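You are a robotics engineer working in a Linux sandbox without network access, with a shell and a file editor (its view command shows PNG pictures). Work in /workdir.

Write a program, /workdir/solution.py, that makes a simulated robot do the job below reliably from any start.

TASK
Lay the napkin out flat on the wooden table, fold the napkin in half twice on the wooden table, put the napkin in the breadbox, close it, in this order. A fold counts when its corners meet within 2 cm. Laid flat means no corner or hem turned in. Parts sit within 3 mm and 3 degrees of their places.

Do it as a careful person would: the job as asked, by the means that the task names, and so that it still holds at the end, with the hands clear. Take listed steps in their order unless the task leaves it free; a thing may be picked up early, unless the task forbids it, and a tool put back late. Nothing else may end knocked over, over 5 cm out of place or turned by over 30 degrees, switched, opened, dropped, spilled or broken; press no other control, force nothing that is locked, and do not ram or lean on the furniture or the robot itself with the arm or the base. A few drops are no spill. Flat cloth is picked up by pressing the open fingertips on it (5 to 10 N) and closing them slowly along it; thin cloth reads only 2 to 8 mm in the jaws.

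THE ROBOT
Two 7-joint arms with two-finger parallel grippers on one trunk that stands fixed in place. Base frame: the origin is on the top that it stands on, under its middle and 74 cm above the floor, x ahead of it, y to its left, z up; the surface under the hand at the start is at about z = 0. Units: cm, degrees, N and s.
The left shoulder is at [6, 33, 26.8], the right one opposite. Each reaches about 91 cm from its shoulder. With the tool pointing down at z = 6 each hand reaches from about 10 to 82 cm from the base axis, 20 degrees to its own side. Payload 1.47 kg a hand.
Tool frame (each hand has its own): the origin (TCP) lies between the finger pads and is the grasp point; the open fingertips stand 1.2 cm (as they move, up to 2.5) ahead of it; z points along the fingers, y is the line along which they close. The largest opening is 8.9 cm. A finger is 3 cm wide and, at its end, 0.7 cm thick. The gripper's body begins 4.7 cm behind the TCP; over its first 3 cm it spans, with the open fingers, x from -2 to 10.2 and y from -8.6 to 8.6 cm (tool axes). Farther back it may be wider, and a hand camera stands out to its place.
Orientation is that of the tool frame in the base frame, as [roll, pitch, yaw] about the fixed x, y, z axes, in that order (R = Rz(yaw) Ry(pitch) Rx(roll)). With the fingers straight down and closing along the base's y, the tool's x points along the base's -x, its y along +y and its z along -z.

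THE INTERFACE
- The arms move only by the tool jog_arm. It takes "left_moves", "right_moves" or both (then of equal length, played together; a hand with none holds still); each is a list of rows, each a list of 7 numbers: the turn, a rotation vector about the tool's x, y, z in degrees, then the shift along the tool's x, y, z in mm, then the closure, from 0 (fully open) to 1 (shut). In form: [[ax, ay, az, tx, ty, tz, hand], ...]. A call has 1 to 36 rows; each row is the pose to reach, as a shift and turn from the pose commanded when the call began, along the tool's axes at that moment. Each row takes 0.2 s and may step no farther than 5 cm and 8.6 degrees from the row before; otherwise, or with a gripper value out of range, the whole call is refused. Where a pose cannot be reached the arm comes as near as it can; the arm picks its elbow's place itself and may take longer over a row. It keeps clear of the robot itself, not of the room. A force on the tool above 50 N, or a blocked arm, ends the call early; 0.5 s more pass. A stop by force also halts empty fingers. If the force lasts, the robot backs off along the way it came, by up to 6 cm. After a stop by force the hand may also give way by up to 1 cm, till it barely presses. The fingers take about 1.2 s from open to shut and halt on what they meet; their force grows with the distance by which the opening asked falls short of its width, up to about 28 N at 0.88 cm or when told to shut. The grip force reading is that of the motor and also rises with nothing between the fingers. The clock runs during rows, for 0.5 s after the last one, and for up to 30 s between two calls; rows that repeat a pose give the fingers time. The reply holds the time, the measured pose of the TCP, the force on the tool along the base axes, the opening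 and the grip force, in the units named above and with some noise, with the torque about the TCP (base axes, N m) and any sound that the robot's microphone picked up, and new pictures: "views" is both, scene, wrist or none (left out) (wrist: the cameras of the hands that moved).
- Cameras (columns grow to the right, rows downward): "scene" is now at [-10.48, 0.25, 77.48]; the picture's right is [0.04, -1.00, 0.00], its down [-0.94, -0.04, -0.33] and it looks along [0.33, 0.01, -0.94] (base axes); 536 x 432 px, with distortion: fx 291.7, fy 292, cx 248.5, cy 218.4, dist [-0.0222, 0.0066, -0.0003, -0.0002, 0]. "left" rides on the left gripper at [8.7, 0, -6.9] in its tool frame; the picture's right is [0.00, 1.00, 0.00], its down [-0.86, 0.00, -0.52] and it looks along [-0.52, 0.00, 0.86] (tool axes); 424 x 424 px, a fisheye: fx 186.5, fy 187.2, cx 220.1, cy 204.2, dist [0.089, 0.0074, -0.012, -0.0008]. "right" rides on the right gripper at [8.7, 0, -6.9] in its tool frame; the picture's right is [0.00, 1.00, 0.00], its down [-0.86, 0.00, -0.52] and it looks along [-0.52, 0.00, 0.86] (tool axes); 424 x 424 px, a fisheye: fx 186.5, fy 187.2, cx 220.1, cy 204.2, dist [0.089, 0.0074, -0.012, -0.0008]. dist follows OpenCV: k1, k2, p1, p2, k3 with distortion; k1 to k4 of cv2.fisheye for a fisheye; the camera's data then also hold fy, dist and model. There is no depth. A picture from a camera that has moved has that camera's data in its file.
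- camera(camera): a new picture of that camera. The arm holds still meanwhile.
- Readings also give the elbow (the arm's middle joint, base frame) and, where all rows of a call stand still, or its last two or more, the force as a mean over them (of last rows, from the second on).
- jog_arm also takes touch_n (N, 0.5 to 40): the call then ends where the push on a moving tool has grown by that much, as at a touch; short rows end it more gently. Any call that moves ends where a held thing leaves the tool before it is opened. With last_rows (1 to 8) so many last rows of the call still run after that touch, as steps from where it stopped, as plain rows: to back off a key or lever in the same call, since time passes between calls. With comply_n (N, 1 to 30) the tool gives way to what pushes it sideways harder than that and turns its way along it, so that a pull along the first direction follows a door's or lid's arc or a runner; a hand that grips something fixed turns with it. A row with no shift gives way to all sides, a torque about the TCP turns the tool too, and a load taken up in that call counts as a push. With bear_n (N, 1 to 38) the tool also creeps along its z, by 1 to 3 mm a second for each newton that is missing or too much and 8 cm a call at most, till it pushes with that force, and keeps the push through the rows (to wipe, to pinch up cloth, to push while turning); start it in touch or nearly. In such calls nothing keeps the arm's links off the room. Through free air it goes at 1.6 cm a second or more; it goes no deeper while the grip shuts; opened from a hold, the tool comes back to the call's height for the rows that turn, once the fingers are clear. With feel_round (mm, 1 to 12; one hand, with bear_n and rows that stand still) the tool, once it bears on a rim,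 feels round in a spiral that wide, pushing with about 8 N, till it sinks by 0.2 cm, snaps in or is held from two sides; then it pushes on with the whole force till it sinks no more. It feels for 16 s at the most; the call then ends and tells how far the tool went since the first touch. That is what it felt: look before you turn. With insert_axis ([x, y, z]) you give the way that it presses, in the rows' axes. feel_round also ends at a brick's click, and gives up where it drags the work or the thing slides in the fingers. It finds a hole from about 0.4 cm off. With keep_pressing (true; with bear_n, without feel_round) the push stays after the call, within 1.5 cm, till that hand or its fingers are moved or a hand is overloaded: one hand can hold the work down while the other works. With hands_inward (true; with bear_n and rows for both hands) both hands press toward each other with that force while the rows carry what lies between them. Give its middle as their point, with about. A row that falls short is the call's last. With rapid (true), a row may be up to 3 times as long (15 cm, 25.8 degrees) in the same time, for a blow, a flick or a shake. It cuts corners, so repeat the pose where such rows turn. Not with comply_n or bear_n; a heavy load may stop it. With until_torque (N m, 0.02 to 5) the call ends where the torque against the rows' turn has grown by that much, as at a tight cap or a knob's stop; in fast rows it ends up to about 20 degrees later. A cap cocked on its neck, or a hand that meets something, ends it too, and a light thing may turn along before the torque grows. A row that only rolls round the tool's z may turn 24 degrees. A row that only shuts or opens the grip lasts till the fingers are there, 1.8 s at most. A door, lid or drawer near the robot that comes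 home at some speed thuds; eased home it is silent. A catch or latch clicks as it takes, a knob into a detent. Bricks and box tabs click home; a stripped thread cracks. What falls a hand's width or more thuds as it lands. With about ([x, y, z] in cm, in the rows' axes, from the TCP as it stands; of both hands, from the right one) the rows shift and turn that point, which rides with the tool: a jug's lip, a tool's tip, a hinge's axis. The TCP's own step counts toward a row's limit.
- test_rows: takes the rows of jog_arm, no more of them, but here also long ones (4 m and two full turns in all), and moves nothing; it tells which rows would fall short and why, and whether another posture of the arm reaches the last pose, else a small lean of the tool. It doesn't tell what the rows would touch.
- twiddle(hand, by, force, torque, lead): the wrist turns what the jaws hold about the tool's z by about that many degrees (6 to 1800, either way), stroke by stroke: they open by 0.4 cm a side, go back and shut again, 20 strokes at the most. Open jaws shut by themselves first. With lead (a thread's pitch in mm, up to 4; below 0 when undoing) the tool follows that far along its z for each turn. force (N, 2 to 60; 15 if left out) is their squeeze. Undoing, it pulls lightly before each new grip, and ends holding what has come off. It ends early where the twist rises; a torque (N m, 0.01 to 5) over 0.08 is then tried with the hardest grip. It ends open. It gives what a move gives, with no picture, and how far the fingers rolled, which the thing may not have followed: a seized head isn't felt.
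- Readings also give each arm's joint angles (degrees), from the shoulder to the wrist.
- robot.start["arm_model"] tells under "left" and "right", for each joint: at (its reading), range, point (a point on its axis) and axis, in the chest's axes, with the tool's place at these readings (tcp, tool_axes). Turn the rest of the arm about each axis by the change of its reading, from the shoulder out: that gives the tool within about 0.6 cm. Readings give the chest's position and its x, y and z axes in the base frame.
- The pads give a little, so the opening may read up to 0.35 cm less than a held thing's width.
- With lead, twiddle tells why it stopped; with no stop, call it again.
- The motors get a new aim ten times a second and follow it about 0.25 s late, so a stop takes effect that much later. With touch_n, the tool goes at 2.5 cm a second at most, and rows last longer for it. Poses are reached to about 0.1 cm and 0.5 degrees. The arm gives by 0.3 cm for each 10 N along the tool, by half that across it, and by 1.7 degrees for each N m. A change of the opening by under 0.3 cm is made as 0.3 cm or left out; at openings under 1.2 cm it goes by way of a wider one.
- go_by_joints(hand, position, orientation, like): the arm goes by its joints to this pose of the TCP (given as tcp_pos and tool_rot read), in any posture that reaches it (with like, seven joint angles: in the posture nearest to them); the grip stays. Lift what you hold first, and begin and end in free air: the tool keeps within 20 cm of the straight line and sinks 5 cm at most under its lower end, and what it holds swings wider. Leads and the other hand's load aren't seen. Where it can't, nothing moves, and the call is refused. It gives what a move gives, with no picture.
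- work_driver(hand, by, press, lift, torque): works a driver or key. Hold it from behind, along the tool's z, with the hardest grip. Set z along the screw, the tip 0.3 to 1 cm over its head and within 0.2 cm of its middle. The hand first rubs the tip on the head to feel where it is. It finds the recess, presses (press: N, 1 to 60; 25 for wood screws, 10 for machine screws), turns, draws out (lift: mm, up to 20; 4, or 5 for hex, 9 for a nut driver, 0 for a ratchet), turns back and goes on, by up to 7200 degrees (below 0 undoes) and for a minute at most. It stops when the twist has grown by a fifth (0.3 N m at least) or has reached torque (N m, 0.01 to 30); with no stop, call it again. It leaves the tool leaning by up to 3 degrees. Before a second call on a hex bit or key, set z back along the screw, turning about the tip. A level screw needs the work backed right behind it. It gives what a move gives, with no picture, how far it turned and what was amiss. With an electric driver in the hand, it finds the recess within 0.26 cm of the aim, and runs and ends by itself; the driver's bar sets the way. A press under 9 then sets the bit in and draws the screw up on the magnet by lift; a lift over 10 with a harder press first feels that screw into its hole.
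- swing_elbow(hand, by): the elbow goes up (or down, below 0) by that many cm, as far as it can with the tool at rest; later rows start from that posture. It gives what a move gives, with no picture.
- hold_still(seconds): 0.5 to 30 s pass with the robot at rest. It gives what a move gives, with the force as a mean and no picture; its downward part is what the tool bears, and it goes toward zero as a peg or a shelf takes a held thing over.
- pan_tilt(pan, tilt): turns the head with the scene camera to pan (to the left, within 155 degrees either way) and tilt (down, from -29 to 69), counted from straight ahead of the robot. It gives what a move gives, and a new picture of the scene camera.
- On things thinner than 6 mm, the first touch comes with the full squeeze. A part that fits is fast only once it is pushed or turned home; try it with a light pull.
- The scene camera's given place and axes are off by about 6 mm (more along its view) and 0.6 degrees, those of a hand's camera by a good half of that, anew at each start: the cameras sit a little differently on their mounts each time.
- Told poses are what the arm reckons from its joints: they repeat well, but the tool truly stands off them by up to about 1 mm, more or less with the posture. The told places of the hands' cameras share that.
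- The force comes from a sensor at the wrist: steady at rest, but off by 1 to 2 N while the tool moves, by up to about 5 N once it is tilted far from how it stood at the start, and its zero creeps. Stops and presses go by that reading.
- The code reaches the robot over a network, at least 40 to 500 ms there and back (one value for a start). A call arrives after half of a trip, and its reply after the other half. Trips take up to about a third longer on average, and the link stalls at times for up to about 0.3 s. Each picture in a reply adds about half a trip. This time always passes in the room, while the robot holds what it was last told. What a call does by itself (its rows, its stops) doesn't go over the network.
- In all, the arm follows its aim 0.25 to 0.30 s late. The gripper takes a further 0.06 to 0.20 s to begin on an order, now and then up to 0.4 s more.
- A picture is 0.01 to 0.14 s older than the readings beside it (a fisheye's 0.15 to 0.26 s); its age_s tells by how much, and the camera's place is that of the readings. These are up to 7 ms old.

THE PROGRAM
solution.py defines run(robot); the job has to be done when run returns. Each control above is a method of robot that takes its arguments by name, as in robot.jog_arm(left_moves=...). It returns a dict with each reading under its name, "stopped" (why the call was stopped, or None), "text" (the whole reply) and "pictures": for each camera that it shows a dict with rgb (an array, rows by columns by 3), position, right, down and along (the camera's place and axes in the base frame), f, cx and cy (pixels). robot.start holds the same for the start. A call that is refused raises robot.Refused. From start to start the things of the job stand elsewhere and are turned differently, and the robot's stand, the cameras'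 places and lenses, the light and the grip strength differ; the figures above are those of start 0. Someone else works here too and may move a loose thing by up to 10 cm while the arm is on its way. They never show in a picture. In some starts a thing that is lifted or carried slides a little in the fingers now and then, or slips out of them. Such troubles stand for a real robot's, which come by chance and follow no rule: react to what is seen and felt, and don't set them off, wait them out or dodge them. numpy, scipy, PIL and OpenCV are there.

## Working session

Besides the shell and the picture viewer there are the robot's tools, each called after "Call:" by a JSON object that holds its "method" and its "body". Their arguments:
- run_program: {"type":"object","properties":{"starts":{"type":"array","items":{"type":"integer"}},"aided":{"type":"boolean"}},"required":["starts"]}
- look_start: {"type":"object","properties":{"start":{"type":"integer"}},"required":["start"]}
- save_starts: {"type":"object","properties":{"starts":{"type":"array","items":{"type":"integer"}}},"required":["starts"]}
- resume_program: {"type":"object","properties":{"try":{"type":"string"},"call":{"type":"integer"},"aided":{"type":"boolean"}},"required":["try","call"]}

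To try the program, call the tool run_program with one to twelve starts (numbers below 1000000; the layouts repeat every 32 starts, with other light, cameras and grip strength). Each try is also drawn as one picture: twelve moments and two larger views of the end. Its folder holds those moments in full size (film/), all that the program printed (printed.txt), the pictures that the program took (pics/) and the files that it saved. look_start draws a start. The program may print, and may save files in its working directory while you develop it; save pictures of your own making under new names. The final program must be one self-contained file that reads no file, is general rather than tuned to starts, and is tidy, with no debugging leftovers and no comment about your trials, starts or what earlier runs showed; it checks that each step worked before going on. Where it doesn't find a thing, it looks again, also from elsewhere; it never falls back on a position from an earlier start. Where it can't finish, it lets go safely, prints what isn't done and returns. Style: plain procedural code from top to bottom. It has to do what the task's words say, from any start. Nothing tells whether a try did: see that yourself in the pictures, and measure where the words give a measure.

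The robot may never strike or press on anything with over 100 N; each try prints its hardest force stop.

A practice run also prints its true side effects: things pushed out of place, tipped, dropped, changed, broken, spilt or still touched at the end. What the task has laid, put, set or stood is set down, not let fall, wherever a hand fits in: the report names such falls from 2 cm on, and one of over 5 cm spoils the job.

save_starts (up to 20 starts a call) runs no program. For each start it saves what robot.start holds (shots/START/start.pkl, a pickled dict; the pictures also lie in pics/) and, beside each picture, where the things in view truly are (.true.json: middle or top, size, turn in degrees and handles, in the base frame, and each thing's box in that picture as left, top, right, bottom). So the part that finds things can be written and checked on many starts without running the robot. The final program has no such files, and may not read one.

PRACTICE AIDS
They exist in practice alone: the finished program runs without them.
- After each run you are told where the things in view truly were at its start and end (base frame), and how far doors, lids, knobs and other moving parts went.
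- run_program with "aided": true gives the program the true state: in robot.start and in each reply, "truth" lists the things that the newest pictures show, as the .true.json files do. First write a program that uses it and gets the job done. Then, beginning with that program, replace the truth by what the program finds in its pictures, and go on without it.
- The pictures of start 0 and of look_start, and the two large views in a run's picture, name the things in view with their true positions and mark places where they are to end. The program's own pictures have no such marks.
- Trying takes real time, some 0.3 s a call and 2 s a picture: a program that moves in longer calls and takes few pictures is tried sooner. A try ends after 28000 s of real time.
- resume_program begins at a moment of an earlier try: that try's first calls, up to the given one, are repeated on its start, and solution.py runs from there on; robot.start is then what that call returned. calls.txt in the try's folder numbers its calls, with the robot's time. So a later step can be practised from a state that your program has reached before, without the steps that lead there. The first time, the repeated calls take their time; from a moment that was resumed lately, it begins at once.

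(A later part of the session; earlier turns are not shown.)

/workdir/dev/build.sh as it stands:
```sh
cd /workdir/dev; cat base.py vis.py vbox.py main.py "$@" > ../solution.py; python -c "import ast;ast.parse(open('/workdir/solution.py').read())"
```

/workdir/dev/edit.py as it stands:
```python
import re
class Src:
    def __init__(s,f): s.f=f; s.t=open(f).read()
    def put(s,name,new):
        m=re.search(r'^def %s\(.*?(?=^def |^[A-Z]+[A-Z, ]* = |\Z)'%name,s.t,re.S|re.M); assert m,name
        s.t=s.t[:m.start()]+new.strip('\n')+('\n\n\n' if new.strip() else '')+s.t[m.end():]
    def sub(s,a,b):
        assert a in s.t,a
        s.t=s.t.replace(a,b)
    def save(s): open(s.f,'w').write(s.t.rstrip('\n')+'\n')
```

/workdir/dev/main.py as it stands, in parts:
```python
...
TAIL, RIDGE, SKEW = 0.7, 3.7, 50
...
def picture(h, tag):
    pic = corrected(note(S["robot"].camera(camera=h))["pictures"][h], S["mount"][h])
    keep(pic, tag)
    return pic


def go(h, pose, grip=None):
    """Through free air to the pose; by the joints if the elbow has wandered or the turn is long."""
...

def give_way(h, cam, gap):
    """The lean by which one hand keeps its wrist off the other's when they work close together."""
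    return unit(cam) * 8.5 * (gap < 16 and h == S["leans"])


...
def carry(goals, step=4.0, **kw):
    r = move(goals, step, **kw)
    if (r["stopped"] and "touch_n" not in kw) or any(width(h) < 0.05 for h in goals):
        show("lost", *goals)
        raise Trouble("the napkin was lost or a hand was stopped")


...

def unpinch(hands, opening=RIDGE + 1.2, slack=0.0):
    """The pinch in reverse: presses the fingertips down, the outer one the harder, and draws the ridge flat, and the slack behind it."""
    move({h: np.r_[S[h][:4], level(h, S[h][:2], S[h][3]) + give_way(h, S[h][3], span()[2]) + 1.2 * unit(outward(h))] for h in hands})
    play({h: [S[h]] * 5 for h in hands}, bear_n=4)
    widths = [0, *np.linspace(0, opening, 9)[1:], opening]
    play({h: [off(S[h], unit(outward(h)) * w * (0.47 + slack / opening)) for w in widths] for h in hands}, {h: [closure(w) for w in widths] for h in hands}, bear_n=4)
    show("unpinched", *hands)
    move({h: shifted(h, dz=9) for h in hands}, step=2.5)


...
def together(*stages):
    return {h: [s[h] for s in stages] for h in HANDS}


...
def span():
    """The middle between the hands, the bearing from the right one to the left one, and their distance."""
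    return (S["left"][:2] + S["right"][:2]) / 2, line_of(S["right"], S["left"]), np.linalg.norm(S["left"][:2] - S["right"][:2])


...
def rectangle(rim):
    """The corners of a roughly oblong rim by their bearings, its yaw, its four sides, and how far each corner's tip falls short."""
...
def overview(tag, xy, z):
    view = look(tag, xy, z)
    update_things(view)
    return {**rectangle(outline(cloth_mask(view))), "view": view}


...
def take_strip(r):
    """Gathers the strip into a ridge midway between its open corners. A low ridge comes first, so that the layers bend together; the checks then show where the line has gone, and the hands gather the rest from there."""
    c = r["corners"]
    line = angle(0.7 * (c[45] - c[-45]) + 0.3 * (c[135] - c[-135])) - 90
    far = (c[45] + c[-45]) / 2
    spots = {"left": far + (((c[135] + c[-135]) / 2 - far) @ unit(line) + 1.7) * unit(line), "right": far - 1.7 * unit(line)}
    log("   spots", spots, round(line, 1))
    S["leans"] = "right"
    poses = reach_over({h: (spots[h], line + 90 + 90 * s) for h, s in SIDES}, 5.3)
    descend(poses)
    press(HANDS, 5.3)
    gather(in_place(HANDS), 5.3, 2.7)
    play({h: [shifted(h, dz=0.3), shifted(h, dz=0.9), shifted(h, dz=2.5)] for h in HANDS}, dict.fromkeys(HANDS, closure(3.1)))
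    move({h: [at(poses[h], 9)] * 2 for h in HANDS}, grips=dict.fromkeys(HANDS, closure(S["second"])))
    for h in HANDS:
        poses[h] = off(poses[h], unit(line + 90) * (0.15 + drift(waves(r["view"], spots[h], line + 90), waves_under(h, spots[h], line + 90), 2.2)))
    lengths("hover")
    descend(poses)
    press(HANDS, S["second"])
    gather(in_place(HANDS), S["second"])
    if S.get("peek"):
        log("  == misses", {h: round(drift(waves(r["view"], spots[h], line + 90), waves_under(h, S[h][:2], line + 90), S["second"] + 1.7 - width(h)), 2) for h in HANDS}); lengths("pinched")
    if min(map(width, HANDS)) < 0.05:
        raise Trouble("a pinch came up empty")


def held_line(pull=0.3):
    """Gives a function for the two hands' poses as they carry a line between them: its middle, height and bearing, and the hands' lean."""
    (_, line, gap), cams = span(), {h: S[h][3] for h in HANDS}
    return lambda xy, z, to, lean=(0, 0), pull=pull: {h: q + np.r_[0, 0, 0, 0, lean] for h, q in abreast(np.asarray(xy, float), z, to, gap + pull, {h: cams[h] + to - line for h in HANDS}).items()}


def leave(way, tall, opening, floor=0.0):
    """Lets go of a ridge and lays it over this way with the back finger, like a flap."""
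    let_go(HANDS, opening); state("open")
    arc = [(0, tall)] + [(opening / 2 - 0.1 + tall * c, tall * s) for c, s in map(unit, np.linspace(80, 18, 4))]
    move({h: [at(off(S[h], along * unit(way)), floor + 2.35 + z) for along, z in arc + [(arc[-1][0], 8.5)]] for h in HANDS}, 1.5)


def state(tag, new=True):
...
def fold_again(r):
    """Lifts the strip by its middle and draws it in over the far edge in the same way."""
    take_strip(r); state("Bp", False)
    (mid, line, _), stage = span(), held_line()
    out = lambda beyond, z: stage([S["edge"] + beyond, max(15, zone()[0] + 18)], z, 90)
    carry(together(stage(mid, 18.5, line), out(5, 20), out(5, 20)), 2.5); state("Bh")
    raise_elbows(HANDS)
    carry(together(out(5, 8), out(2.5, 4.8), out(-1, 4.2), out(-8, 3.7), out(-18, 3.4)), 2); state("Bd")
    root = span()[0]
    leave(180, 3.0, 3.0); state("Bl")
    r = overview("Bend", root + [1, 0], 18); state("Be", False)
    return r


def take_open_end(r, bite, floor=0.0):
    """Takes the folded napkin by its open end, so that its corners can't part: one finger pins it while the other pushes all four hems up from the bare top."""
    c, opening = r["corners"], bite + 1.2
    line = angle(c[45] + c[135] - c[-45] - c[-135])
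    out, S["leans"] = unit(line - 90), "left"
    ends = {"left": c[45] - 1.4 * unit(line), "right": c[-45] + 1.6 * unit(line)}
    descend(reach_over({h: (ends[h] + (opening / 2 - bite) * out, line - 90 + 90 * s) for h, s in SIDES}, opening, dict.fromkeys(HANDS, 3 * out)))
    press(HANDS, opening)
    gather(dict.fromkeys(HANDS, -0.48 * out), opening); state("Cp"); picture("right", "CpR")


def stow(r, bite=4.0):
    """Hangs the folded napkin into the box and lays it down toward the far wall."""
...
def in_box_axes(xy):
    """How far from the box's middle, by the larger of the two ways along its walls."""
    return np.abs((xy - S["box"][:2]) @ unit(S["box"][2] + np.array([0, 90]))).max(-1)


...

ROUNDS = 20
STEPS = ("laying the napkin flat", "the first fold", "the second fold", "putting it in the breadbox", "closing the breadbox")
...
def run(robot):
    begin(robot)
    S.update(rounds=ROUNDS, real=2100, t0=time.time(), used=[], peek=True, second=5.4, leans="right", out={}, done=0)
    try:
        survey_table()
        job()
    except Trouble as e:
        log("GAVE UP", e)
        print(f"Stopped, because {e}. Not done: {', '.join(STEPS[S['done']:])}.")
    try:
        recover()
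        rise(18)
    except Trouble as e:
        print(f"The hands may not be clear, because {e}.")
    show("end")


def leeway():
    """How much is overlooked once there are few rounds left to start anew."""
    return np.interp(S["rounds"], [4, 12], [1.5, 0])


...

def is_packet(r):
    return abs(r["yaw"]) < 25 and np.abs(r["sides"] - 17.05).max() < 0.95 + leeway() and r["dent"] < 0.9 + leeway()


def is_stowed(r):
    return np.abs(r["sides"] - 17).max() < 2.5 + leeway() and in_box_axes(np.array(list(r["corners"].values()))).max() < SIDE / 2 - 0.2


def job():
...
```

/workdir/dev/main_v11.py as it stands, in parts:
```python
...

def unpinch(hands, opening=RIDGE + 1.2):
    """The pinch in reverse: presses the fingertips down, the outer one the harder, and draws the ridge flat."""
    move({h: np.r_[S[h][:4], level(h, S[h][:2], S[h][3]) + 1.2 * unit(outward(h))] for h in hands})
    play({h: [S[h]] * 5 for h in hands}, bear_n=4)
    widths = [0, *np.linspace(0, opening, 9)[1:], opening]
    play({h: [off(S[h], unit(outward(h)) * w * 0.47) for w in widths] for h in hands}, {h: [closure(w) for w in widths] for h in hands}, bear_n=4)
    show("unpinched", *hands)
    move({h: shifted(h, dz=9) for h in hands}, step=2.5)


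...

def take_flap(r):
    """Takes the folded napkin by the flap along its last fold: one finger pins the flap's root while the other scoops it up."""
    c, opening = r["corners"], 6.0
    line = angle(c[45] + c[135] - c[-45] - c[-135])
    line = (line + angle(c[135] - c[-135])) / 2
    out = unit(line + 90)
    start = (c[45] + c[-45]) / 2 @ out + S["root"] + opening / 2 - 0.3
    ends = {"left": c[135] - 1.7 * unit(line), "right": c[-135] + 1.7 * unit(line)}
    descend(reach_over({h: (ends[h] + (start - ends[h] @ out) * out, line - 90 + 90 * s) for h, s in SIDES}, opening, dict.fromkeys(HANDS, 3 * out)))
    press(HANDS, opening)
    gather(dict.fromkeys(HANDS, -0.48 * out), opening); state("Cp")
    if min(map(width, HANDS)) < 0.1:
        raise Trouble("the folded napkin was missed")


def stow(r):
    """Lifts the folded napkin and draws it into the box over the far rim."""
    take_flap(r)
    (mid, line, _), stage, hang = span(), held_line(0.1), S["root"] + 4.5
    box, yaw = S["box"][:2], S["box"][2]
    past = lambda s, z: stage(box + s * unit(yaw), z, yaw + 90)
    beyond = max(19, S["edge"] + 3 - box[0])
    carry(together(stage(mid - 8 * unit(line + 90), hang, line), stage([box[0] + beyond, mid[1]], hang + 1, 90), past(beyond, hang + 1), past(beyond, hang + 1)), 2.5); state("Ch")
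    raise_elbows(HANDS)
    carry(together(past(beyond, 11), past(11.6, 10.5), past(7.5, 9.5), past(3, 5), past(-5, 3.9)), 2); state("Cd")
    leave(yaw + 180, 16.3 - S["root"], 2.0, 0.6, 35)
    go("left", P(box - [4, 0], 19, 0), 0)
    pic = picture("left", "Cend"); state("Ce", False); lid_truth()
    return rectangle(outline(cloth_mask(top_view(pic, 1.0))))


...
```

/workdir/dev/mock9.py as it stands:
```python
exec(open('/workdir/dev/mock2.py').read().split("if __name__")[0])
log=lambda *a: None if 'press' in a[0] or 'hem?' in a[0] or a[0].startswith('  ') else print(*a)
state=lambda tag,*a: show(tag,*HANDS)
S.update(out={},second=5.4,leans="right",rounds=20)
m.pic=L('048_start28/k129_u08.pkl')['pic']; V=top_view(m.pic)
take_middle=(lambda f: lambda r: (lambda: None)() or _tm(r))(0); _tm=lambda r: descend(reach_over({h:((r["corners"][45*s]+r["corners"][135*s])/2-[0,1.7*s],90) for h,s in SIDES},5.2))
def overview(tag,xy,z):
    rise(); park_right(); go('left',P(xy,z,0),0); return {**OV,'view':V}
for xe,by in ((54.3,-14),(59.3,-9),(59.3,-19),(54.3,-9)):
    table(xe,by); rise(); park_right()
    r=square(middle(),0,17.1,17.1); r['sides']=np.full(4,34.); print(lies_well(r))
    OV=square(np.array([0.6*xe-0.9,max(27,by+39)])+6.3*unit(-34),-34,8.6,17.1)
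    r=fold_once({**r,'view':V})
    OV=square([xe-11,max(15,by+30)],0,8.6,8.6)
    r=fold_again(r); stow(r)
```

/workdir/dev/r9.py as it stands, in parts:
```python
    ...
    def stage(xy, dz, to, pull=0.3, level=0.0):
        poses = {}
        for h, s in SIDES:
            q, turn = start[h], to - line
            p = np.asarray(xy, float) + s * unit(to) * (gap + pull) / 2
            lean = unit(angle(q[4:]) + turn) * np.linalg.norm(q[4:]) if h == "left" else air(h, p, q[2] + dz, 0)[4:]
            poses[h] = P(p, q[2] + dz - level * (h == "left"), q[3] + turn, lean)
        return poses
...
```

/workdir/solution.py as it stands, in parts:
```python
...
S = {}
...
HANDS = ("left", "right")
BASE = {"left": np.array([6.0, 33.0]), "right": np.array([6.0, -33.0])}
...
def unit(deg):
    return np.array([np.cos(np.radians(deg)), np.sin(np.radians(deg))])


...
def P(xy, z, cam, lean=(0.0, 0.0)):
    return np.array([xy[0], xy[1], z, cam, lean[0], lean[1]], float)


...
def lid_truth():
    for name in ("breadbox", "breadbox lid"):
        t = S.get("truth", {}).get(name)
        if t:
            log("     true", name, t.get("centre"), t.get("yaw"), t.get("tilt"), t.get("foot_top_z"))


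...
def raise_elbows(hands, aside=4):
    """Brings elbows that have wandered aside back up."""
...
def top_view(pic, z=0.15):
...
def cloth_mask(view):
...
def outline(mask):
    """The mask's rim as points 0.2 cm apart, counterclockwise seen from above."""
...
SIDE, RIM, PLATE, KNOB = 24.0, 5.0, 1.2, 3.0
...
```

View /tmp/a.png

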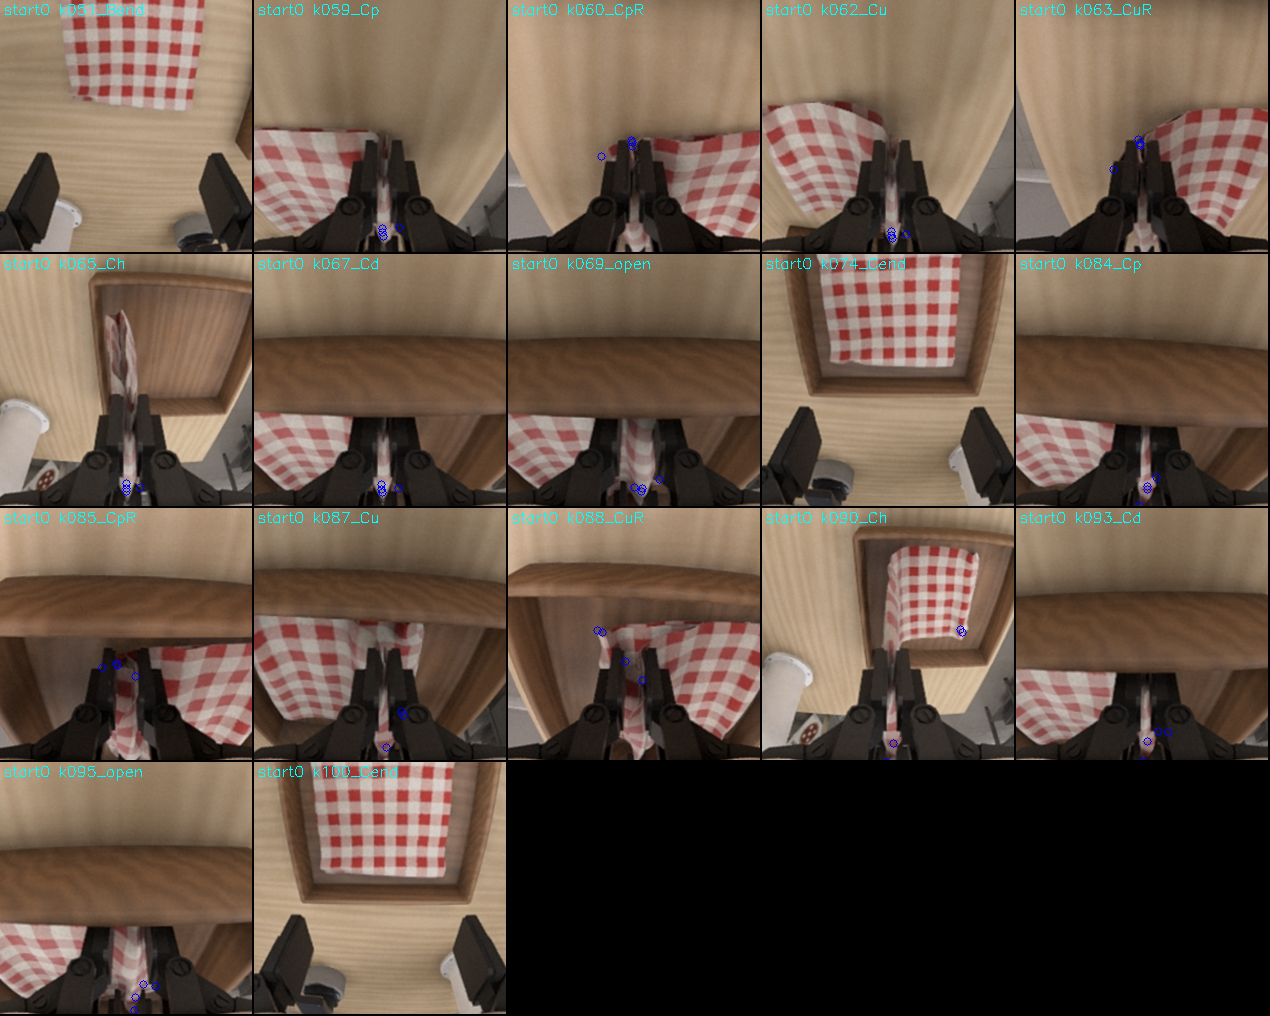

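```bash
cd /workdir/dev; cp main.py main_v12_openend.py; cat > /tmp/e4.py <<'EOF'
from edit import Src
import re
old=open('main_v11.py').read()
get=lambda name: re.search(r'^def %s\(.*?(?=^\S)'%name, old, re.S|re.M).group(0).rstrip()+'\n'
s=Src('main.py')
s.put('take_open_end', get('take_flap'))
s.put('leave', get('leave'))
s.put('give_way','''def give_way(h, cam, gap):
    """The lean by which the right hand keeps its wrist off the left one's when they work close together."""
    return unit(cam) * 8.5 * (gap < 16 and h == "right")
''')
s.sub('''    S["leans"] = "right"
''','')
s.sub('def unpinch(hands, opening=RIDGE + 1.2, slack=0.0):','def unpinch(hands, opening=RIDGE + 1.2):')
s.sub('draws the ridge flat, and the slack behind it.','draws the ridge flat.')
s.sub('w * (0.47 + slack / opening))','w * 0.47)')
s.sub('out(-8, 3.7), out(-18, 3.4))','out(-8, 3.7), out(-17.5, 3.4))')
s.sub('''    leave(180, 3.0, 3.0); state("Bl")
    r = overview("Bend", root + [1, 0], 18); state("Be", False)
''','''    leave(180, 3.0, 3.0, down=35)
    r = overview("Bend", root + [1, 0], 18); state("Be", False)
    S["root"] = ((r["corners"][45] + r["corners"][-45]) / 2 - root)[0]
    log("   root", round(S["root"], 2))
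''')
s.put('stow','''def stow(r):
    """Lifts the folded napkin and draws it into the box over the far rim."""
    take_flap(r)
    (mid, line, _), stage, hang = span(), held_line(0.25), S["root"] + 6.5
    box, yaw = S["box"][:2], S["box"][2]
    past = lambda s, z: stage(box + s * unit(yaw), z, yaw + 90)
    beyond = min(S["edge"] + 5, BASE["left"][0] + np.sqrt(72**2 - (BASE["left"][1] - box[1] - 7) ** 2)) - box[0]
    carry(together(stage(mid - 8 * unit(line + 90), hang - 1, line), stage([box[0] + beyond, mid[1]], hang, 90), past(beyond, hang), past(beyond, hang)), 2); state("Ch")
    raise_elbows(HANDS)
    carry(together(past(beyond, 10), past(15, 9.8), past(11.6, 10), past(7.5, 9.3), past(3, 5), past(-2, 4.1), past(-7, 3.9)), 2); state("Cd")
    leave(yaw + 180, 2.4, 1.6, 0.6, 60)
    go("left", P(box - [2, 0], 19, 0), 0)
    pic = picture("left", "Cend"); state("Ce", False); lid_truth()
    return rectangle(outline(cloth_mask(top_view(pic, 1.0))))
''')
s.put('is_packet','''def fanned(r):
    """How far the layers stand out at the corner where the napkin's four corners lie; they are about twice as far apart."""
    log("   fanned", round(np.linalg.norm(np.maximum(r["sides"][2:] - 17.1, 0)) + max(0, r["short"][-45] - 0.5), 2))
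    return np.linalg.norm(np.maximum(r["sides"][2:] - 17.1, 0)) + max(0, r["short"][-45] - 0.5)


def is_packet(r):
    return abs(r["yaw"]) < 25 and np.abs(r["sides"] - 17).max() < 1.3 + leeway() and r["dent"] < 1.6 + leeway() and fanned(r) < 0.9 + leeway()
''')
s.put('is_stowed','''def is_stowed(r):
    inside = in_box_axes(np.array(list(r["corners"].values()))).max() < SIDE / 2 - 0.2
    return inside and r["sides"].min() > 13 and fanned(r) < 1.15 + 2 * leeway()
''')
s.sub('second=5.4, leans="right", out={}, done=0','second=5.4, out={}, done=0')
s.sub('real=2100','real=2400')
s.sub('ROUNDS = 20','ROUNDS = 40')
s.sub('np.interp(S["rounds"], [4, 12], [1.5, 0])','np.interp(S["rounds"], [8, 16], [1.5, 0])')
s.save()
EOF
PYTHONPATH=/workdir/dev python /tmp/e4.py; sh build.sh; cd /tmp/m; python /workdir/dev/mock9.py 2>&1 | cut -c1-160 | grep -E "===|Ch|Cd|Ce|Error|error|Trace|!"; grep -n "leans" /workdir/solution.py; python -m pyflakes /workdir/solution.py 2>/dev/null | head
```

```text
======= 54.3 -14 [36.5 33. ]
   Ch ([59.0, -7.0, 22.0, 90.0, -2.0, 2.0], 127) ([59.0, -21.0, 22.0, -90.0, -0.0, -8.0], -103)
   Cd ([31.0, -7.0, 4.0, 90.0, -0.0, 0.0], 148) ([31.0, -21.0, 4.0, -90.0, 0.0, -9.0], -115)
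   Ce ([36.0, -14.0, 19.0, -0.0, -0.0, 0.0], 57) ([36.0, -54.0, 22.0, -45.0, 0.0, 0.0], -10)
======= 59.3 -9 [41.5 25. ]
   Ch ([64.0, -2.0, 22.0, 90.0, -5.0, 3.0], 121) ([64.0, -16.0, 22.0, -90.0, -0.0, -8.0], -106)
   Cd ([36.0, -2.0, 4.0, 90.0, -0.0, 0.0], 139) ([36.0, -16.0, 4.0, -90.0, 0.0, -8.0], -119)
   Ce ([41.0, -9.0, 19.0, 0.0, -0.0, 0.0], 50) ([36.0, -54.0, 22.0, -45.0, 0.0, 0.0], -10)
======= 59.3 -19 [41.5 25. ]
   Ch ([62.0, -12.0, 22.0, 90.0, -12.0, 9.0], 128) ([62.0, -26.0, 22.0, -90.0, -0.0, -8.0], -97)
   Cd ([36.0, -12.0, 4.0, 90.0, -0.0, 0.0], 146) ([36.0, -26.0, 4.0, -90.0, 0.0, -9.0], -103)
   Ce ([41.0, -19.0, 19.0, 0.0, -0.0, 0.0], 56) ([36.0, -54.0, 22.0, -45.0, 0.0, 0.0], -10)
======= 54.3 -9 [36.5 33. ]
   Ch ([59.0, -2.0, 22.0, 90.0, -0.0, -0.0], 123) ([59.0, -16.0, 22.0, -90.0, -0.0, -8.0], -108)
   Cd ([31.0, -2.0, 4.0, 90.0, -0.0, -0.0], 144) ([31.0, -16.0, 4.0, -90.0, 0.0, -9.0], -124)
   Ce ([36.0, -9.0, 19.0, 0.0, -0.0, 0.0], 54) ([36.0, -54.0, 22.0, -45.0, 0.0, 0.0], -10)
194:    """A pose that leans toward the arm's base as far as its reach needs."""
704:    """Like air, within the wrist's range; a hand leans away from its own base when close to it, the right one also from the left arm."""
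```

Call:
{"method": "run_program", "body": {"starts": [13,14,16,20,22,33,35,37,39,56,58,62], "aided": true}}

```text
start 13: the program ran to its end; ended at 634 s after 318 calls; force stops 0; side effects: none; picture: runs/057_start13/film.png
truly, at the start (base frame, cm): napkin middle [14.5, 60.0, 2.0], its own corners [[11.3, 63.0, 0.1], [18.8, 68.9, 0.1], [21.8, 60.1, 0.1], [8.9, 51.7, 0.1]], 22% lying open; wooden table top [20.3, 16.0, 0.0], turned -90.0 degrees; breadbox inside top [43.3, -14.0, 0.6], turned 90.0 degrees; breadbox lid middle [44.3, 58.0, 2.1], turned 90.0 degrees; breadbox middle [43.3, -14.0, 2.5], turned 90.0 degrees
truly, at the end (base frame, cm): napkin middle [41.0, 23.1, 0.2], its own corners [[37.4, 4.3, 0.1], [57.2, 32.2, 0.1], [56.8, 33.9, 0.1], [38.4, 5.4, 1.2]], 51% lying open; wooden table top [20.3, 16.0, 0.0], turned -90.0 degrees; breadbox inside top [43.3, -14.0, 0.6], turned 90.0 degrees; breadbox lid middle [44.3, 58.0, 2.1], turned 90.0 degrees; breadbox middle [43.3, -14.0, 2.5], turned 90.0 degrees
Stopped, because the napkin would not lie flat. Not done: laying the napkin flat, the first fold, the second fold, putting it in the breadbox, closing the breadbox.

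start 14: the program ran to its end; ended at 489 s after 228 calls; force stops 0; side effects: none; picture: runs/057_start14/film.png
truly, at the start (base frame, cm): napkin middle [10.2, 51.8, 2.0], its own corners [[5.7, 55.5, 0.1], [15.2, 59.0, 0.6], [15.6, 43.3, 0.1], [2.4, 44.3, 0.1]], 21% lying open; wooden table top [15.3, 11.0, 0.0], turned -90.0 degrees; breadbox inside top [38.3, -19.0, 0.6], turned 90.0 degrees; breadbox lid middle [39.3, 53.0, 2.1], turned 90.0 degrees; breadbox middle [38.3, -19.0, 2.5], turned 90.0 degrees
truly, at the end (base frame, cm): napkin middle [35.3, 32.9, 0.1], its own corners [[51.9, 50.0, 1.0], [52.1, 16.3, 0.1], [17.8, 16.4, 0.2], [20.2, 48.6, 0.1]], 96% lying open; wooden table top [15.3, 11.0, 0.0], turned -90.0 degrees; breadbox inside top [38.3, -19.0, 0.6], turned 90.0 degrees; breadbox lid middle [31.0, 66.9, 2.1], turned 90.0 degrees; breadbox middle [38.3, -19.0, 2.5], turned 90.0 degrees
Stopped, because the napkin would not lie flat. Not done: laying the napkin flat, the first fold, the second fold, putting it in the breadbox, closing the breadbox.

start 16: the program ran to its end; ended at 664 s after 282 calls; force stops 0; side effects: none; picture: runs/057_start16/film.png
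truly, at the start (base frame, cm): napkin middle [7.5, 61.0, 2.0], its own corners [[4.6, 64.9, 0.1], [14.2, 67.1, 0.9], [21.3, 54.9, 0.1], [-0.9, 55.6, 0.1]], 26% lying open; wooden table top [15.3, 21.0, 0.0], turned -90.0 degrees; breadbox inside top [38.3, -9.0, 0.6], turned 90.0 degrees; breadbox lid middle [39.3, 63.0, 2.1], turned 90.0 degrees; breadbox middle [38.3, -9.0, 2.5], turned 90.0 degrees
truly, at the end (base frame, cm): napkin middle [37.2, 32.7, 0.1], its own corners [[24.7, 48.3, 0.1], [20.3, 15.0, 0.2], [54.7, 16.3, 0.1], [52.3, 49.5, 0.1]], 95% lying open; wooden table top [15.3, 21.0, 0.0], turned -90.0 degrees; breadbox inside top [38.3, -9.0, 0.6], turned 90.0 degrees; breadbox lid middle [39.3, 66.5, 2.1], turned 90.0 degrees; breadbox middle [38.3, -9.0, 2.5], turned 90.0 degrees
Stopped, because the napkin would not lie flat. Not done: laying the napkin flat, the first fold, the second fold, putting it in the breadbox, closing the breadbox.

start 20: the program ran to its end; ended at 543 s after 267 calls; force stops 0; side effects: none; picture: runs/057_start20/film.png
truly, at the start (base frame, cm): napkin middle [17.1, 55.9, 1.8], its own corners [[14.5, 58.5, 0.1], [21.1, 64.3, 1.2], [27.3, 50.2, 0.1], [9.7, 46.4, 0.1]], 23% lying open; wooden table top [20.3, 21.0, 0.0], turned -90.0 degrees; breadbox inside top [43.3, -9.0, 0.6], turned 90.0 degrees; breadbox lid middle [44.3, 63.0, 2.1], turned 90.0 degrees; breadbox middle [43.3, -9.0, 2.5], turned 90.0 degrees
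truly, at the end (base frame, cm): napkin middle [30.3, 22.5, 0.6], its own corners [[26.8, 40.2, 1.4], [35.4, 17.7, 2.1], [35.5, 7.2, 0.1], [44.5, 19.7, 0.1]], 35% lying open; wooden table top [20.3, 21.0, 0.0], turned -90.0 degrees; breadbox inside top [43.3, -9.0, 0.6], turned 90.0 degrees; breadbox lid middle [44.3, 63.0, 2.1], turned 90.0 degrees; breadbox middle [43.3, -9.0, 2.5], turned 90.0 degrees
Stopped, because the napkin would not lie flat. Not done: laying the napkin flat, the first fold, the second fold, putting it in the breadbox, closing the breadbox.

start 22: the program ran to its end; ended at 501 s after 234 calls; force stops 0; side effects: none; picture: runs/057_start22/film.png
truly, at the start (base frame, cm): napkin middle [18.7, 63.4, 1.8], its own corners [[16.2, 66.3, 0.1], [23.5, 71.9, 0.6], [27.0, 60.1, 0.1], [12.8, 53.8, 0.1]], 20% lying open; wooden table top [20.3, 21.0, 0.0], turned -90.0 degrees; breadbox inside top [43.3, -9.0, 0.6], turned 90.0 degrees; breadbox lid middle [46.3, 63.5, 2.1], turned 2.0 degrees; breadbox middle [43.3, -9.0, 2.5], turned 90.0 degrees
truly, at the end (base frame, cm): napkin middle [35.4, 27.0, 0.4], its own corners [[29.4, 11.1, 0.7], [55.2, 18.9, 0.8], [43.4, 43.9, 0.1], [32.6, 36.7, 1.0]], 62% lying open; wooden table top [20.3, 21.0, 0.0], turned -90.0 degrees; breadbox inside top [43.3, -9.0, 0.6], turned 90.0 degrees; breadbox lid middle [46.3, 63.5, 2.1], turned 2.0 degrees; breadbox middle [43.3, -9.0, 2.5], turned 90.0 degrees
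Stopped, because the napkin would not lie flat. Not done: laying the napkin flat, the first fold, the second fold, putting it in the breadbox, closing the breadbox.

start 33: the program ran to its end; ended at 637 s after 328 calls; force stops 0; side effects: none; picture: runs/057_start33/film.png
truly, at the start (base frame, cm): napkin middle [13.9, 54.2, 1.9], its own corners [[11.4, 57.4, 0.1], [19.8, 62.3, 1.0], [26.4, 51.9, 0.1], [7.9, 45.8, 0.1]], 25% lying open; wooden table top [20.3, 16.0, 0.0], turned -90.0 degrees; breadbox inside top [43.3, -14.0, 0.6], turned 90.0 degrees; breadbox lid middle [46.6, 62.4, 2.1], turned 98.0 degrees; breadbox middle [43.3, -14.0, 2.5], turned 90.0 degrees
truly, at the end (base frame, cm): napkin middle [41.5, 24.7, 0.1], its own corners [[58.6, 7.8, 0.1], [57.8, 41.5, 0.1], [25.1, 40.6, 0.1], [24.1, 7.7, 0.2]], 98% lying open; wooden table top [20.3, 16.0, 0.0], turned -90.0 degrees; breadbox inside top [43.3, -14.0, 0.6], turned 90.0 degrees; breadbox lid middle [46.6, 62.4, 2.1], turned 98.0 degrees; breadbox middle [43.3, -14.0, 2.5], turned 90.0 degrees
Stopped, because the napkin would not lie flat. Not done: laying the napkin flat, the first fold, the second fold, putting it in the breadbox, closing the breadbox.

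start 35: the program ran to its end; ended at 509 s after 209 calls; force stops 0; side effects: none; picture: runs/057_start35/film.png
truly, at the start (base frame, cm): napkin middle [9.7, 67.7, 1.9], its own corners [[7.1, 70.8, 0.1], [20.3, 73.8, 0.7], [14.6, 58.2, 0.1], [3.7, 59.4, 0.1]], 24% lying open; wooden table top [15.3, 21.0, 0.0], turned -90.0 degrees; breadbox inside top [38.3, -9.0, 0.6], turned 90.0 degrees; breadbox lid middle [39.3, 63.0, 2.1], turned 90.0 degrees; breadbox middle [38.3, -9.0, 2.5], turned 90.0 degrees
truly, at the end (base frame, cm): napkin middle [38.3, 32.4, 0.2], its own corners [[20.8, 19.7, 0.1], [21.1, 46.9, 0.1], [54.9, 50.2, 0.4], [54.6, 22.1, 0.1]], 86% lying open; wooden table top [15.3, 21.0, 0.0], turned -90.0 degrees; breadbox inside top [38.3, -9.0, 0.6], turned 90.0 degrees; breadbox lid middle [39.3, 66.7, 2.1], turned 90.0 degrees; breadbox middle [38.3, -9.0, 2.5], turned 90.0 degrees
Stopped, because the napkin would not lie flat. Not done: laying the napkin flat, the first fold, the second fold, putting it in the breadbox, closing the breadbox.

start 37: the program ran to its end; ended at 531 s after 245 calls; force stops 0; side effects: none; picture: runs/057_start37/film.png
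truly, at the start (base frame, cm): napkin middle [9.7, 52.8, 1.9], its own corners [[7.3, 55.7, 0.1], [13.8, 60.5, 0.5], [23.7, 47.2, 0.1], [2.6, 43.6, 0.1]], 29% lying open; wooden table top [15.3, 11.0, 0.0], turned -90.0 degrees; breadbox inside top [38.3, -19.0, 0.6], turned 90.0 degrees; breadbox lid middle [41.5, 59.4, 2.1], turned 0.0 degrees; breadbox middle [38.3, -19.0, 2.5], turned 90.0 degrees
truly, at the end (base frame, cm): napkin middle [26.2, 31.9, 0.5], its own corners [[25.5, 13.0, 0.1], [34.5, 37.7, 0.8], [26.2, 54.0, 0.1], [36.4, 35.3, 0.8]], 44% lying open; wooden table top [15.3, 11.0, 0.0], turned -90.0 degrees; breadbox inside top [38.3, -19.0, 0.6], turned 90.0 degrees; breadbox lid middle [41.4, 66.4, 2.1], turned 0.0 degrees; breadbox middle [38.3, -19.0, 2.5], turned 90.0 degrees
Stopped, because the napkin would not lie flat. Not done: laying the napkin flat, the first fold, the second fold, putting it in the breadbox, closing the breadbox.

start 39: the program ran to its end; ended at 536 s after 254 calls; force stops 0; side effects: none; picture: runs/057_start39/film.png
truly, at the start (base frame, cm): napkin middle [13.2, 55.5, 2.0], its own corners [[10.0, 58.5, 0.1], [17.7, 64.1, 0.6], [24.0, 53.2, 0.1], [2.6, 47.1, 0.1]], 27% lying open; wooden table top [20.3, 16.0, 0.0], turned -90.0 degrees; breadbox inside top [43.3, -14.0, 0.6], turned 90.0 degrees; breadbox lid middle [45.2, 66.3, 2.1], turned -89.0 degrees; breadbox middle [43.3, -14.0, 2.5], turned 90.0 degrees
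truly, at the end (base frame, cm): napkin middle [34.5, 9.2, 1.0], its own corners [[53.6, 13.3, 1.1], [47.4, 16.1, 0.1], [24.2, 14.3, 0.9], [33.7, 6.6, 0.1]], 33% lying open; wooden table top [20.3, 16.0, 0.0], turned -90.0 degrees; breadbox inside top [43.3, -14.0, 0.6], turned 90.0 degrees; breadbox lid middle [45.2, 66.3, 2.1], turned -89.0 degrees; breadbox middle [43.3, -14.0, 2.5], turned 90.0 degrees
Stopped, because the napkin would not lie flat. Not done: laying the napkin flat, the first fold, the second fold, putting it in the breadbox, closing the breadbox.

start 56: the program ran to its end; ended at 559 s after 267 calls; force stops 0; side effects: none; picture: runs/057_start56/film.png
truly, at the start (base frame, cm): napkin middle [15.5, 63.2, 1.9], its own corners [[12.5, 66.2, 0.1], [19.7, 70.9, 1.8], [24.3, 60.9, 0.1], [6.8, 54.2, 0.1]], 23% lying open; wooden table top [20.3, 16.0, 0.0], turned -90.0 degrees; breadbox inside top [43.3, -14.0, 0.6], turned 90.0 degrees; breadbox lid middle [44.3, 58.0, 2.1], turned 90.0 degrees; breadbox middle [43.3, -14.0, 2.5], turned 90.0 degrees
truly, at the end (base frame, cm): napkin middle [39.9, 12.1, 0.5], its own corners [[24.6, 4.6, 0.6], [42.8, 21.0, 0.1], [58.4, 24.2, 0.5], [48.2, 13.1, 0.4]], 33% lying open; wooden table top [20.3, 16.0, 0.0], turned -90.0 degrees; breadbox inside top [43.3, -14.0, 0.6], turned 90.0 degrees; breadbox lid middle [44.3, 58.0, 2.1], turned 90.0 degrees; breadbox middle [43.3, -14.0, 2.5], turned 90.0 degrees
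Stopped, because the napkin would not lie flat. Not done: laying the napkin flat, the first fold, the second fold, putting it in the breadbox, closing the breadbox.

start 58: the program ran to its end; ended at 560 s after 250 calls; force stops 0; side effects: none; picture: runs/057_start58/film.png
truly, at the start (base frame, cm): napkin middle [15.3, 56.0, 1.8], its own corners [[12.3, 57.8, 0.1], [19.0, 64.7, 0.1], [27.1, 55.9, 0.1], [8.6, 45.4, 0.1]], 25% lying open; wooden table top [20.3, 16.0, 0.0], turned -90.0 degrees; breadbox inside top [43.3, -14.0, 0.6], turned 90.0 degrees; breadbox lid middle [44.3, 58.0, 2.1], turned 90.0 degrees; breadbox middle [43.3, -14.0, 2.5], turned 90.0 degrees
truly, at the end (base frame, cm): napkin middle [40.6, 23.0, 0.2], its own corners [[40.4, 6.2, 0.1], [56.9, 33.2, 0.1], [56.4, 33.6, 0.4], [36.7, 5.1, 0.1]], 51% lying open; wooden table top [20.3, 16.0, 0.0], turned -90.0 degrees; breadbox inside top [43.3, -14.0, 0.6], turned 90.0 degrees; breadbox lid middle [44.3, 58.0, 2.1], turned 90.0 degrees; breadbox middle [43.3, -14.0, 2.5], turned 90.0 degrees
Stopped, because the napkin would not lie flat. Not done: laying the napkin flat, the first fold, the second fold, putting it in the breadbox, closing the breadbox.

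start 62: the program ran to its end; ended at 508 s after 245 calls; force stops 1, the hardest at 59 N; side effects: none; picture: runs/057_start62/film.png
truly, at the start (base frame, cm): napkin middle [10.2, 54.1, 1.7], its own corners [[7.8, 57.1, 0.1], [12.6, 64.0, 1.7], [18.9, 48.3, 0.1], [2.9, 45.3, 0.1]], 30% lying open; wooden table top [15.3, 11.0, 0.0], turned -90.0 degrees; breadbox inside top [38.3, -19.0, 0.6], turned 90.0 degrees; breadbox lid middle [39.3, 53.0, 2.1], turned 90.0 degrees; breadbox middle [38.3, -19.0, 2.5], turned 90.0 degrees
truly, at the end (base frame, cm): napkin middle [35.5, 34.4, 0.1], its own corners [[20.1, 19.7, 0.1], [52.9, 18.7, 0.1], [51.0, 52.3, 0.3], [17.1, 49.4, 0.1]], 95% lying open; wooden table top [15.3, 11.0, 0.0], turned -90.0 degrees; breadbox inside top [38.3, -19.0, 0.6], turned 90.0 degrees; breadbox lid middle [39.5, 65.6, 2.1], turned 96.0 degrees; breadbox middle [38.3, -19.0, 2.5], turned 90.0 degrees
Stopped, because the napkin would not lie flat. Not done: laying the napkin flat, the first fold, the second fold, putting it in the breadbox, closing the breadbox.
```

```bash
cd /workdir/runs; for d in 057_*; do echo "== $d $(grep -c '^\[u' $d/log.txt) $(grep '^\[end' $d/log.txt)"; awk '/\[Aend\]|\[Bend\]|== Ce/{f=1} /^-> /{printf "%s ", substr($2,1,2)} f&&/rect/{s=$0;sub(/.*yaw/,"     yaw",s);print s;f=0} /== (Ae|Bh|Be|Ch|Ce)/{t=$2;s=$0;sub(/.*rel0/,"",s);print "  ",t,s} /DONE|TROUBLE|CLOSED|GAVE|fanned|seat |STOPPED|SHORT|MOVED/{print substr($0,1,120)} /== misses \[/{print}' $d/log.txt | uniq; done
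```

```text
== 057_start13 20 [end] call=318 t=633.6 real=2439
dr lo sp sp op op sq DONE 1
  == misses [0.52 0.7 ]
   TROUBLE: the napkin was not caught by its middle
DONE 0
op DONE 1
  == misses [ 0.35 -0.45]
   TROUBLE: the napkin was not caught by its middle
DONE 0
sp sq DONE 1
  == misses [ 0.38 -0.02]
     yaw -35 sides [17.  34.7 16.9 35.1] short [1.2 1.1 0.1 0.5] area 587 dent 1.4
   Ae  [[19.8, 27.9, 0.0], [19.4, 29.6, 0.0], [1.0, 1.1, 1.1]] top 1.3 max 35.4
DONE 0
   TROUBLE: the napkin would not lie flat
GAVE UP the napkin would not lie flat
== 057_start14 17 [end] call=227 t=488.8 real=2458
dr dr sp sp dr sp    TROUBLE: a move was refused (row 1 steps farther than a row can; nothing moved)
   SHORT right 1.4250614021858847 [ 40.2  17.4  31.7 -31.4  -4.7  -8.9] [ 39.6  18.7  32.1 -31.6  -4.9 -10.4] ["right ha
   SHORT right 2.9477279385994897 [ 39.6  10.7  32.1 -31.6  -4.9 -10.4] [ 40.9   8.2  31.3 -31.7  -4.9 -10.5] ["right jo
dr lo sp sp op    TROUBLE: the napkin would not lie flat
GAVE UP the napkin would not lie flat
== 057_start16 19 [end] call=282 t=663.8 real=2445
dr sp sp sp op op op op op op    TROUBLE: the napkin would not lie flat
GAVE UP the napkin would not lie flat
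== 057_start20 18 [end] call=267 t=542.5 real=2420
dr dr lo sp op    STOPPED: stopped in row 1 (left hand): the held thing left the tool; the commanded pose is now the measured one ('lef
sq sq DONE 1
  == misses [0.4  0.52]
     yaw -35 sides [16.4 34.  15.6 34.2] short [0.9 0.  0.3 0.2] area 559 dent 0.6
   Ae  [[-18.6, -28.5, -1.1], [-18.7, -28.3, -0.4], [-1.0, -0.5, -0.9]] top 2.2 max 34.1
DONE 0
sp sp dr sp    TROUBLE: the napkin would not lie flat
GAVE UP the napkin would not lie flat
== 057_start22 18 [end] call=234 t=500.7 real=2427
dr lo sp op DONE 1
  == misses [0.69 0.65]
     yaw -32 sides [17.8 34.1 18.5 34.7] short [ 0.7 -0.1  0.5  1.2] area 622 dent 1.0
   Ae  [[3.4, -1.1, -0.1], [20.7, 28.3, 0.3], [18.4, 28.0, 0.7]] top 1.1 max 35.1
DONE 0
sp dr sp sp dr sp    TROUBLE: the napkin would not lie flat
GAVE UP the napkin would not lie flat
== 057_start33 21 [end] call=328 t=636.8 real=2616
dr sp sp sq sq op DONE 1
  == misses [0.19 0.37]
     yaw -31 sides [17.8 34.2 18.2 34.7] short [ 0.6 -0.   0.3  1.1] area 617 dent 1.0
   Ae  [[17.9, 29.5, -0.1], [19.5, 29.6, 0.3], [2.7, -0.3, -0.2]] top 1.3 max 35.4
DONE 0
sp dr lo sp sp op    TROUBLE: the napkin would not lie flat
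GAVE UP the napkin would not lie flat
== 057_start35 16 [end] call=209 t=508.4 real=2411
dr lo sp dr sp    STOPPED: stopped in row 5 (right hand): the held thing left the tool; the commanded pose is now the measured one ('le
   TROUBLE: the napkin was lost or a hand was stopped
sp dr lo sp sp    TROUBLE: the napkin would not lie flat
GAVE UP the napkin would not lie flat
== 057_start37 19 [end] call=245 t=530.6 real=2547
dr sp sp dr sp dr lo sp sp dr dr lo    TROUBLE: the napkin would not lie flat
GAVE UP the napkin would not lie flat
== 057_start39 14 [end] call=254 t=536.1 real=2519
dr sp op op op DONE 1
  == misses [0.3  0.08]
     yaw -34 sides [17.2 34.2 16.7 34.5] short [ 0.7 -0.2  0.4  0.3] area 585 dent 0.4
   Ae  [[1.6, -1.0, -0.9], [-18.4, -29.5, -0.9], [-18.6, -27.9, -0.7]] top 2.1 max 34.8
DONE 2
   Bh  [[-0.9, -0.6, -1.1], [-1.3, -0.6, -1.5], [-1.7, -0.6, 1.2]] top 20.1 max 2.7
     yaw 0 sides [17.5 17.2 17.4 17.2] short [-0.   0.8  0.4  0.4] area 299 dent 0.5
   Be  [[0.5, -0.8, -0.7], [0.6, -0.2, -0.9], [-1.4, -0.6, -0.8]] top 2.2 max 2.0
   fanned 0.33
DONE 3
   Ch  [[-0.8, -0.6, -0.8], [-0.5, -1.4, -0.9], [-1.0, -1.1, 0.8]] top 20.2 max 1.8
   Ce  [[0.9, 0.7, -0.1], [8.7, -2.2, -1.0], [6.9, -2.2, -1.0]] top 4.4 max 9.0
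     yaw -5 sides [17.3 17.4 17.3 17.2] short [ 0.3  0.9 -0.3  0.1] area 299 dent 0.9
DONE 0
dr dr dr dr    TROUBLE: the napkin would not lie flat
GAVE UP the napkin would not lie flat
== 057_start56 15 [end] call=266 t=558.8 real=2437
dr sp    STOPPED: stopped in row 4 (left hand): the held thing left the tool; the commanded pose is now the measured one ('lef
   TROUBLE: the napkin was lost or a hand was stopped
dr sp    TROUBLE: a move was refused (row 1 steps farther than a row can; nothing moved)
   SHORT right 1.5977484157400994 [ 45.6  14.5  33.  -31.9  -2.9  -6.1] [ 45.   15.9  33.4 -31.6  -3.3  -8.3] ["right ha
   SHORT right 3.392653828494735 [ 45.    7.9  33.4 -31.6  -3.3  -8.3] [ 46.4   4.9  32.5 -31.6  -3.3  -8.4] ["right joi
sp sp sp op sq DONE 1
  == misses [0.48 0.35]
     yaw -35 sides [16.7 34.6 16.9 34.7] short [1.1 0.6 0.  0.6] area 581 dent 0.7
   Ae  [[0.7, -1.3, -0.1], [-18.6, -29.3, -0.1], [-19.3, -28.3, 0.3]] top 1.4 max 34.7
DONE 2
   Bh  [[-0.2, -0.1, -0.4], [-0.3, 0.1, -1.6], [-1.7, 0.5, -0.4]] top 19.8 max 1.9
     yaw 0 sides [17.4 17.  17.5 17.5] short [0.6 0.6 0.8 0.8] area 295 dent 1.0
   Be  [[0.1, -0.1, -0.2], [0.8, 0.4, -0.3], [-0.2, 0.8, -0.3]] top 2.3 max 1.1
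   fanned 0.91
DONE 0
dr    TROUBLE: the napkin would not lie flat
GAVE UP the napkin would not lie flat
== 057_start58 18 [end] call=249 t=559.8 real=2426
dr sp sp sp dr sp    TROUBLE: a move was refused (row 1 steps farther than a row can; nothing moved)
   SHORT right 1.528070678993611 [ 46.   13.1  32.9 -31.   -2.4  -4.9] [ 45.4  14.4  33.2 -29.9  -2.4  -7. ] ["right han
   SHORT right 3.2167841083914834 [ 45.4   6.4  33.2 -29.9  -2.4  -7. ] [ 46.8   3.6  32.4 -29.9  -2.5  -7.1] ["right jo
dr sp sp sp sq DONE 1
  == misses [0.49 0.4 ]
     yaw -33 sides [17.1 33.8 17.6 34.4] short [0.7 0.4 0.4 1.6] area 582 dent 1.5
   Ae  [[16.5, 27.0, 0.0], [16.0, 27.4, 0.3], [-3.7, -1.1, 0.0]] top 1.7 max 34.6
DONE 0
   TROUBLE: the napkin would not lie flat
GAVE UP the napkin would not lie flat
== 057_start62 18 [end] call=245 t=508.2 real=2436
dr sp    STOPPED: stopped in row 7 (right hand): the held thing left the tool; the commanded pose is now the measured one ('le
   TROUBLE: the napkin was lost or a hand was stopped
dr sp dr lo    STOPPED: stopped in row 15 (right hand): the force on the tool passed its limit at 59 N (the readings are from after 
sp sp op op op    TROUBLE: the napkin would not lie flat
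GAVE UP the napkin would not lie flat
```

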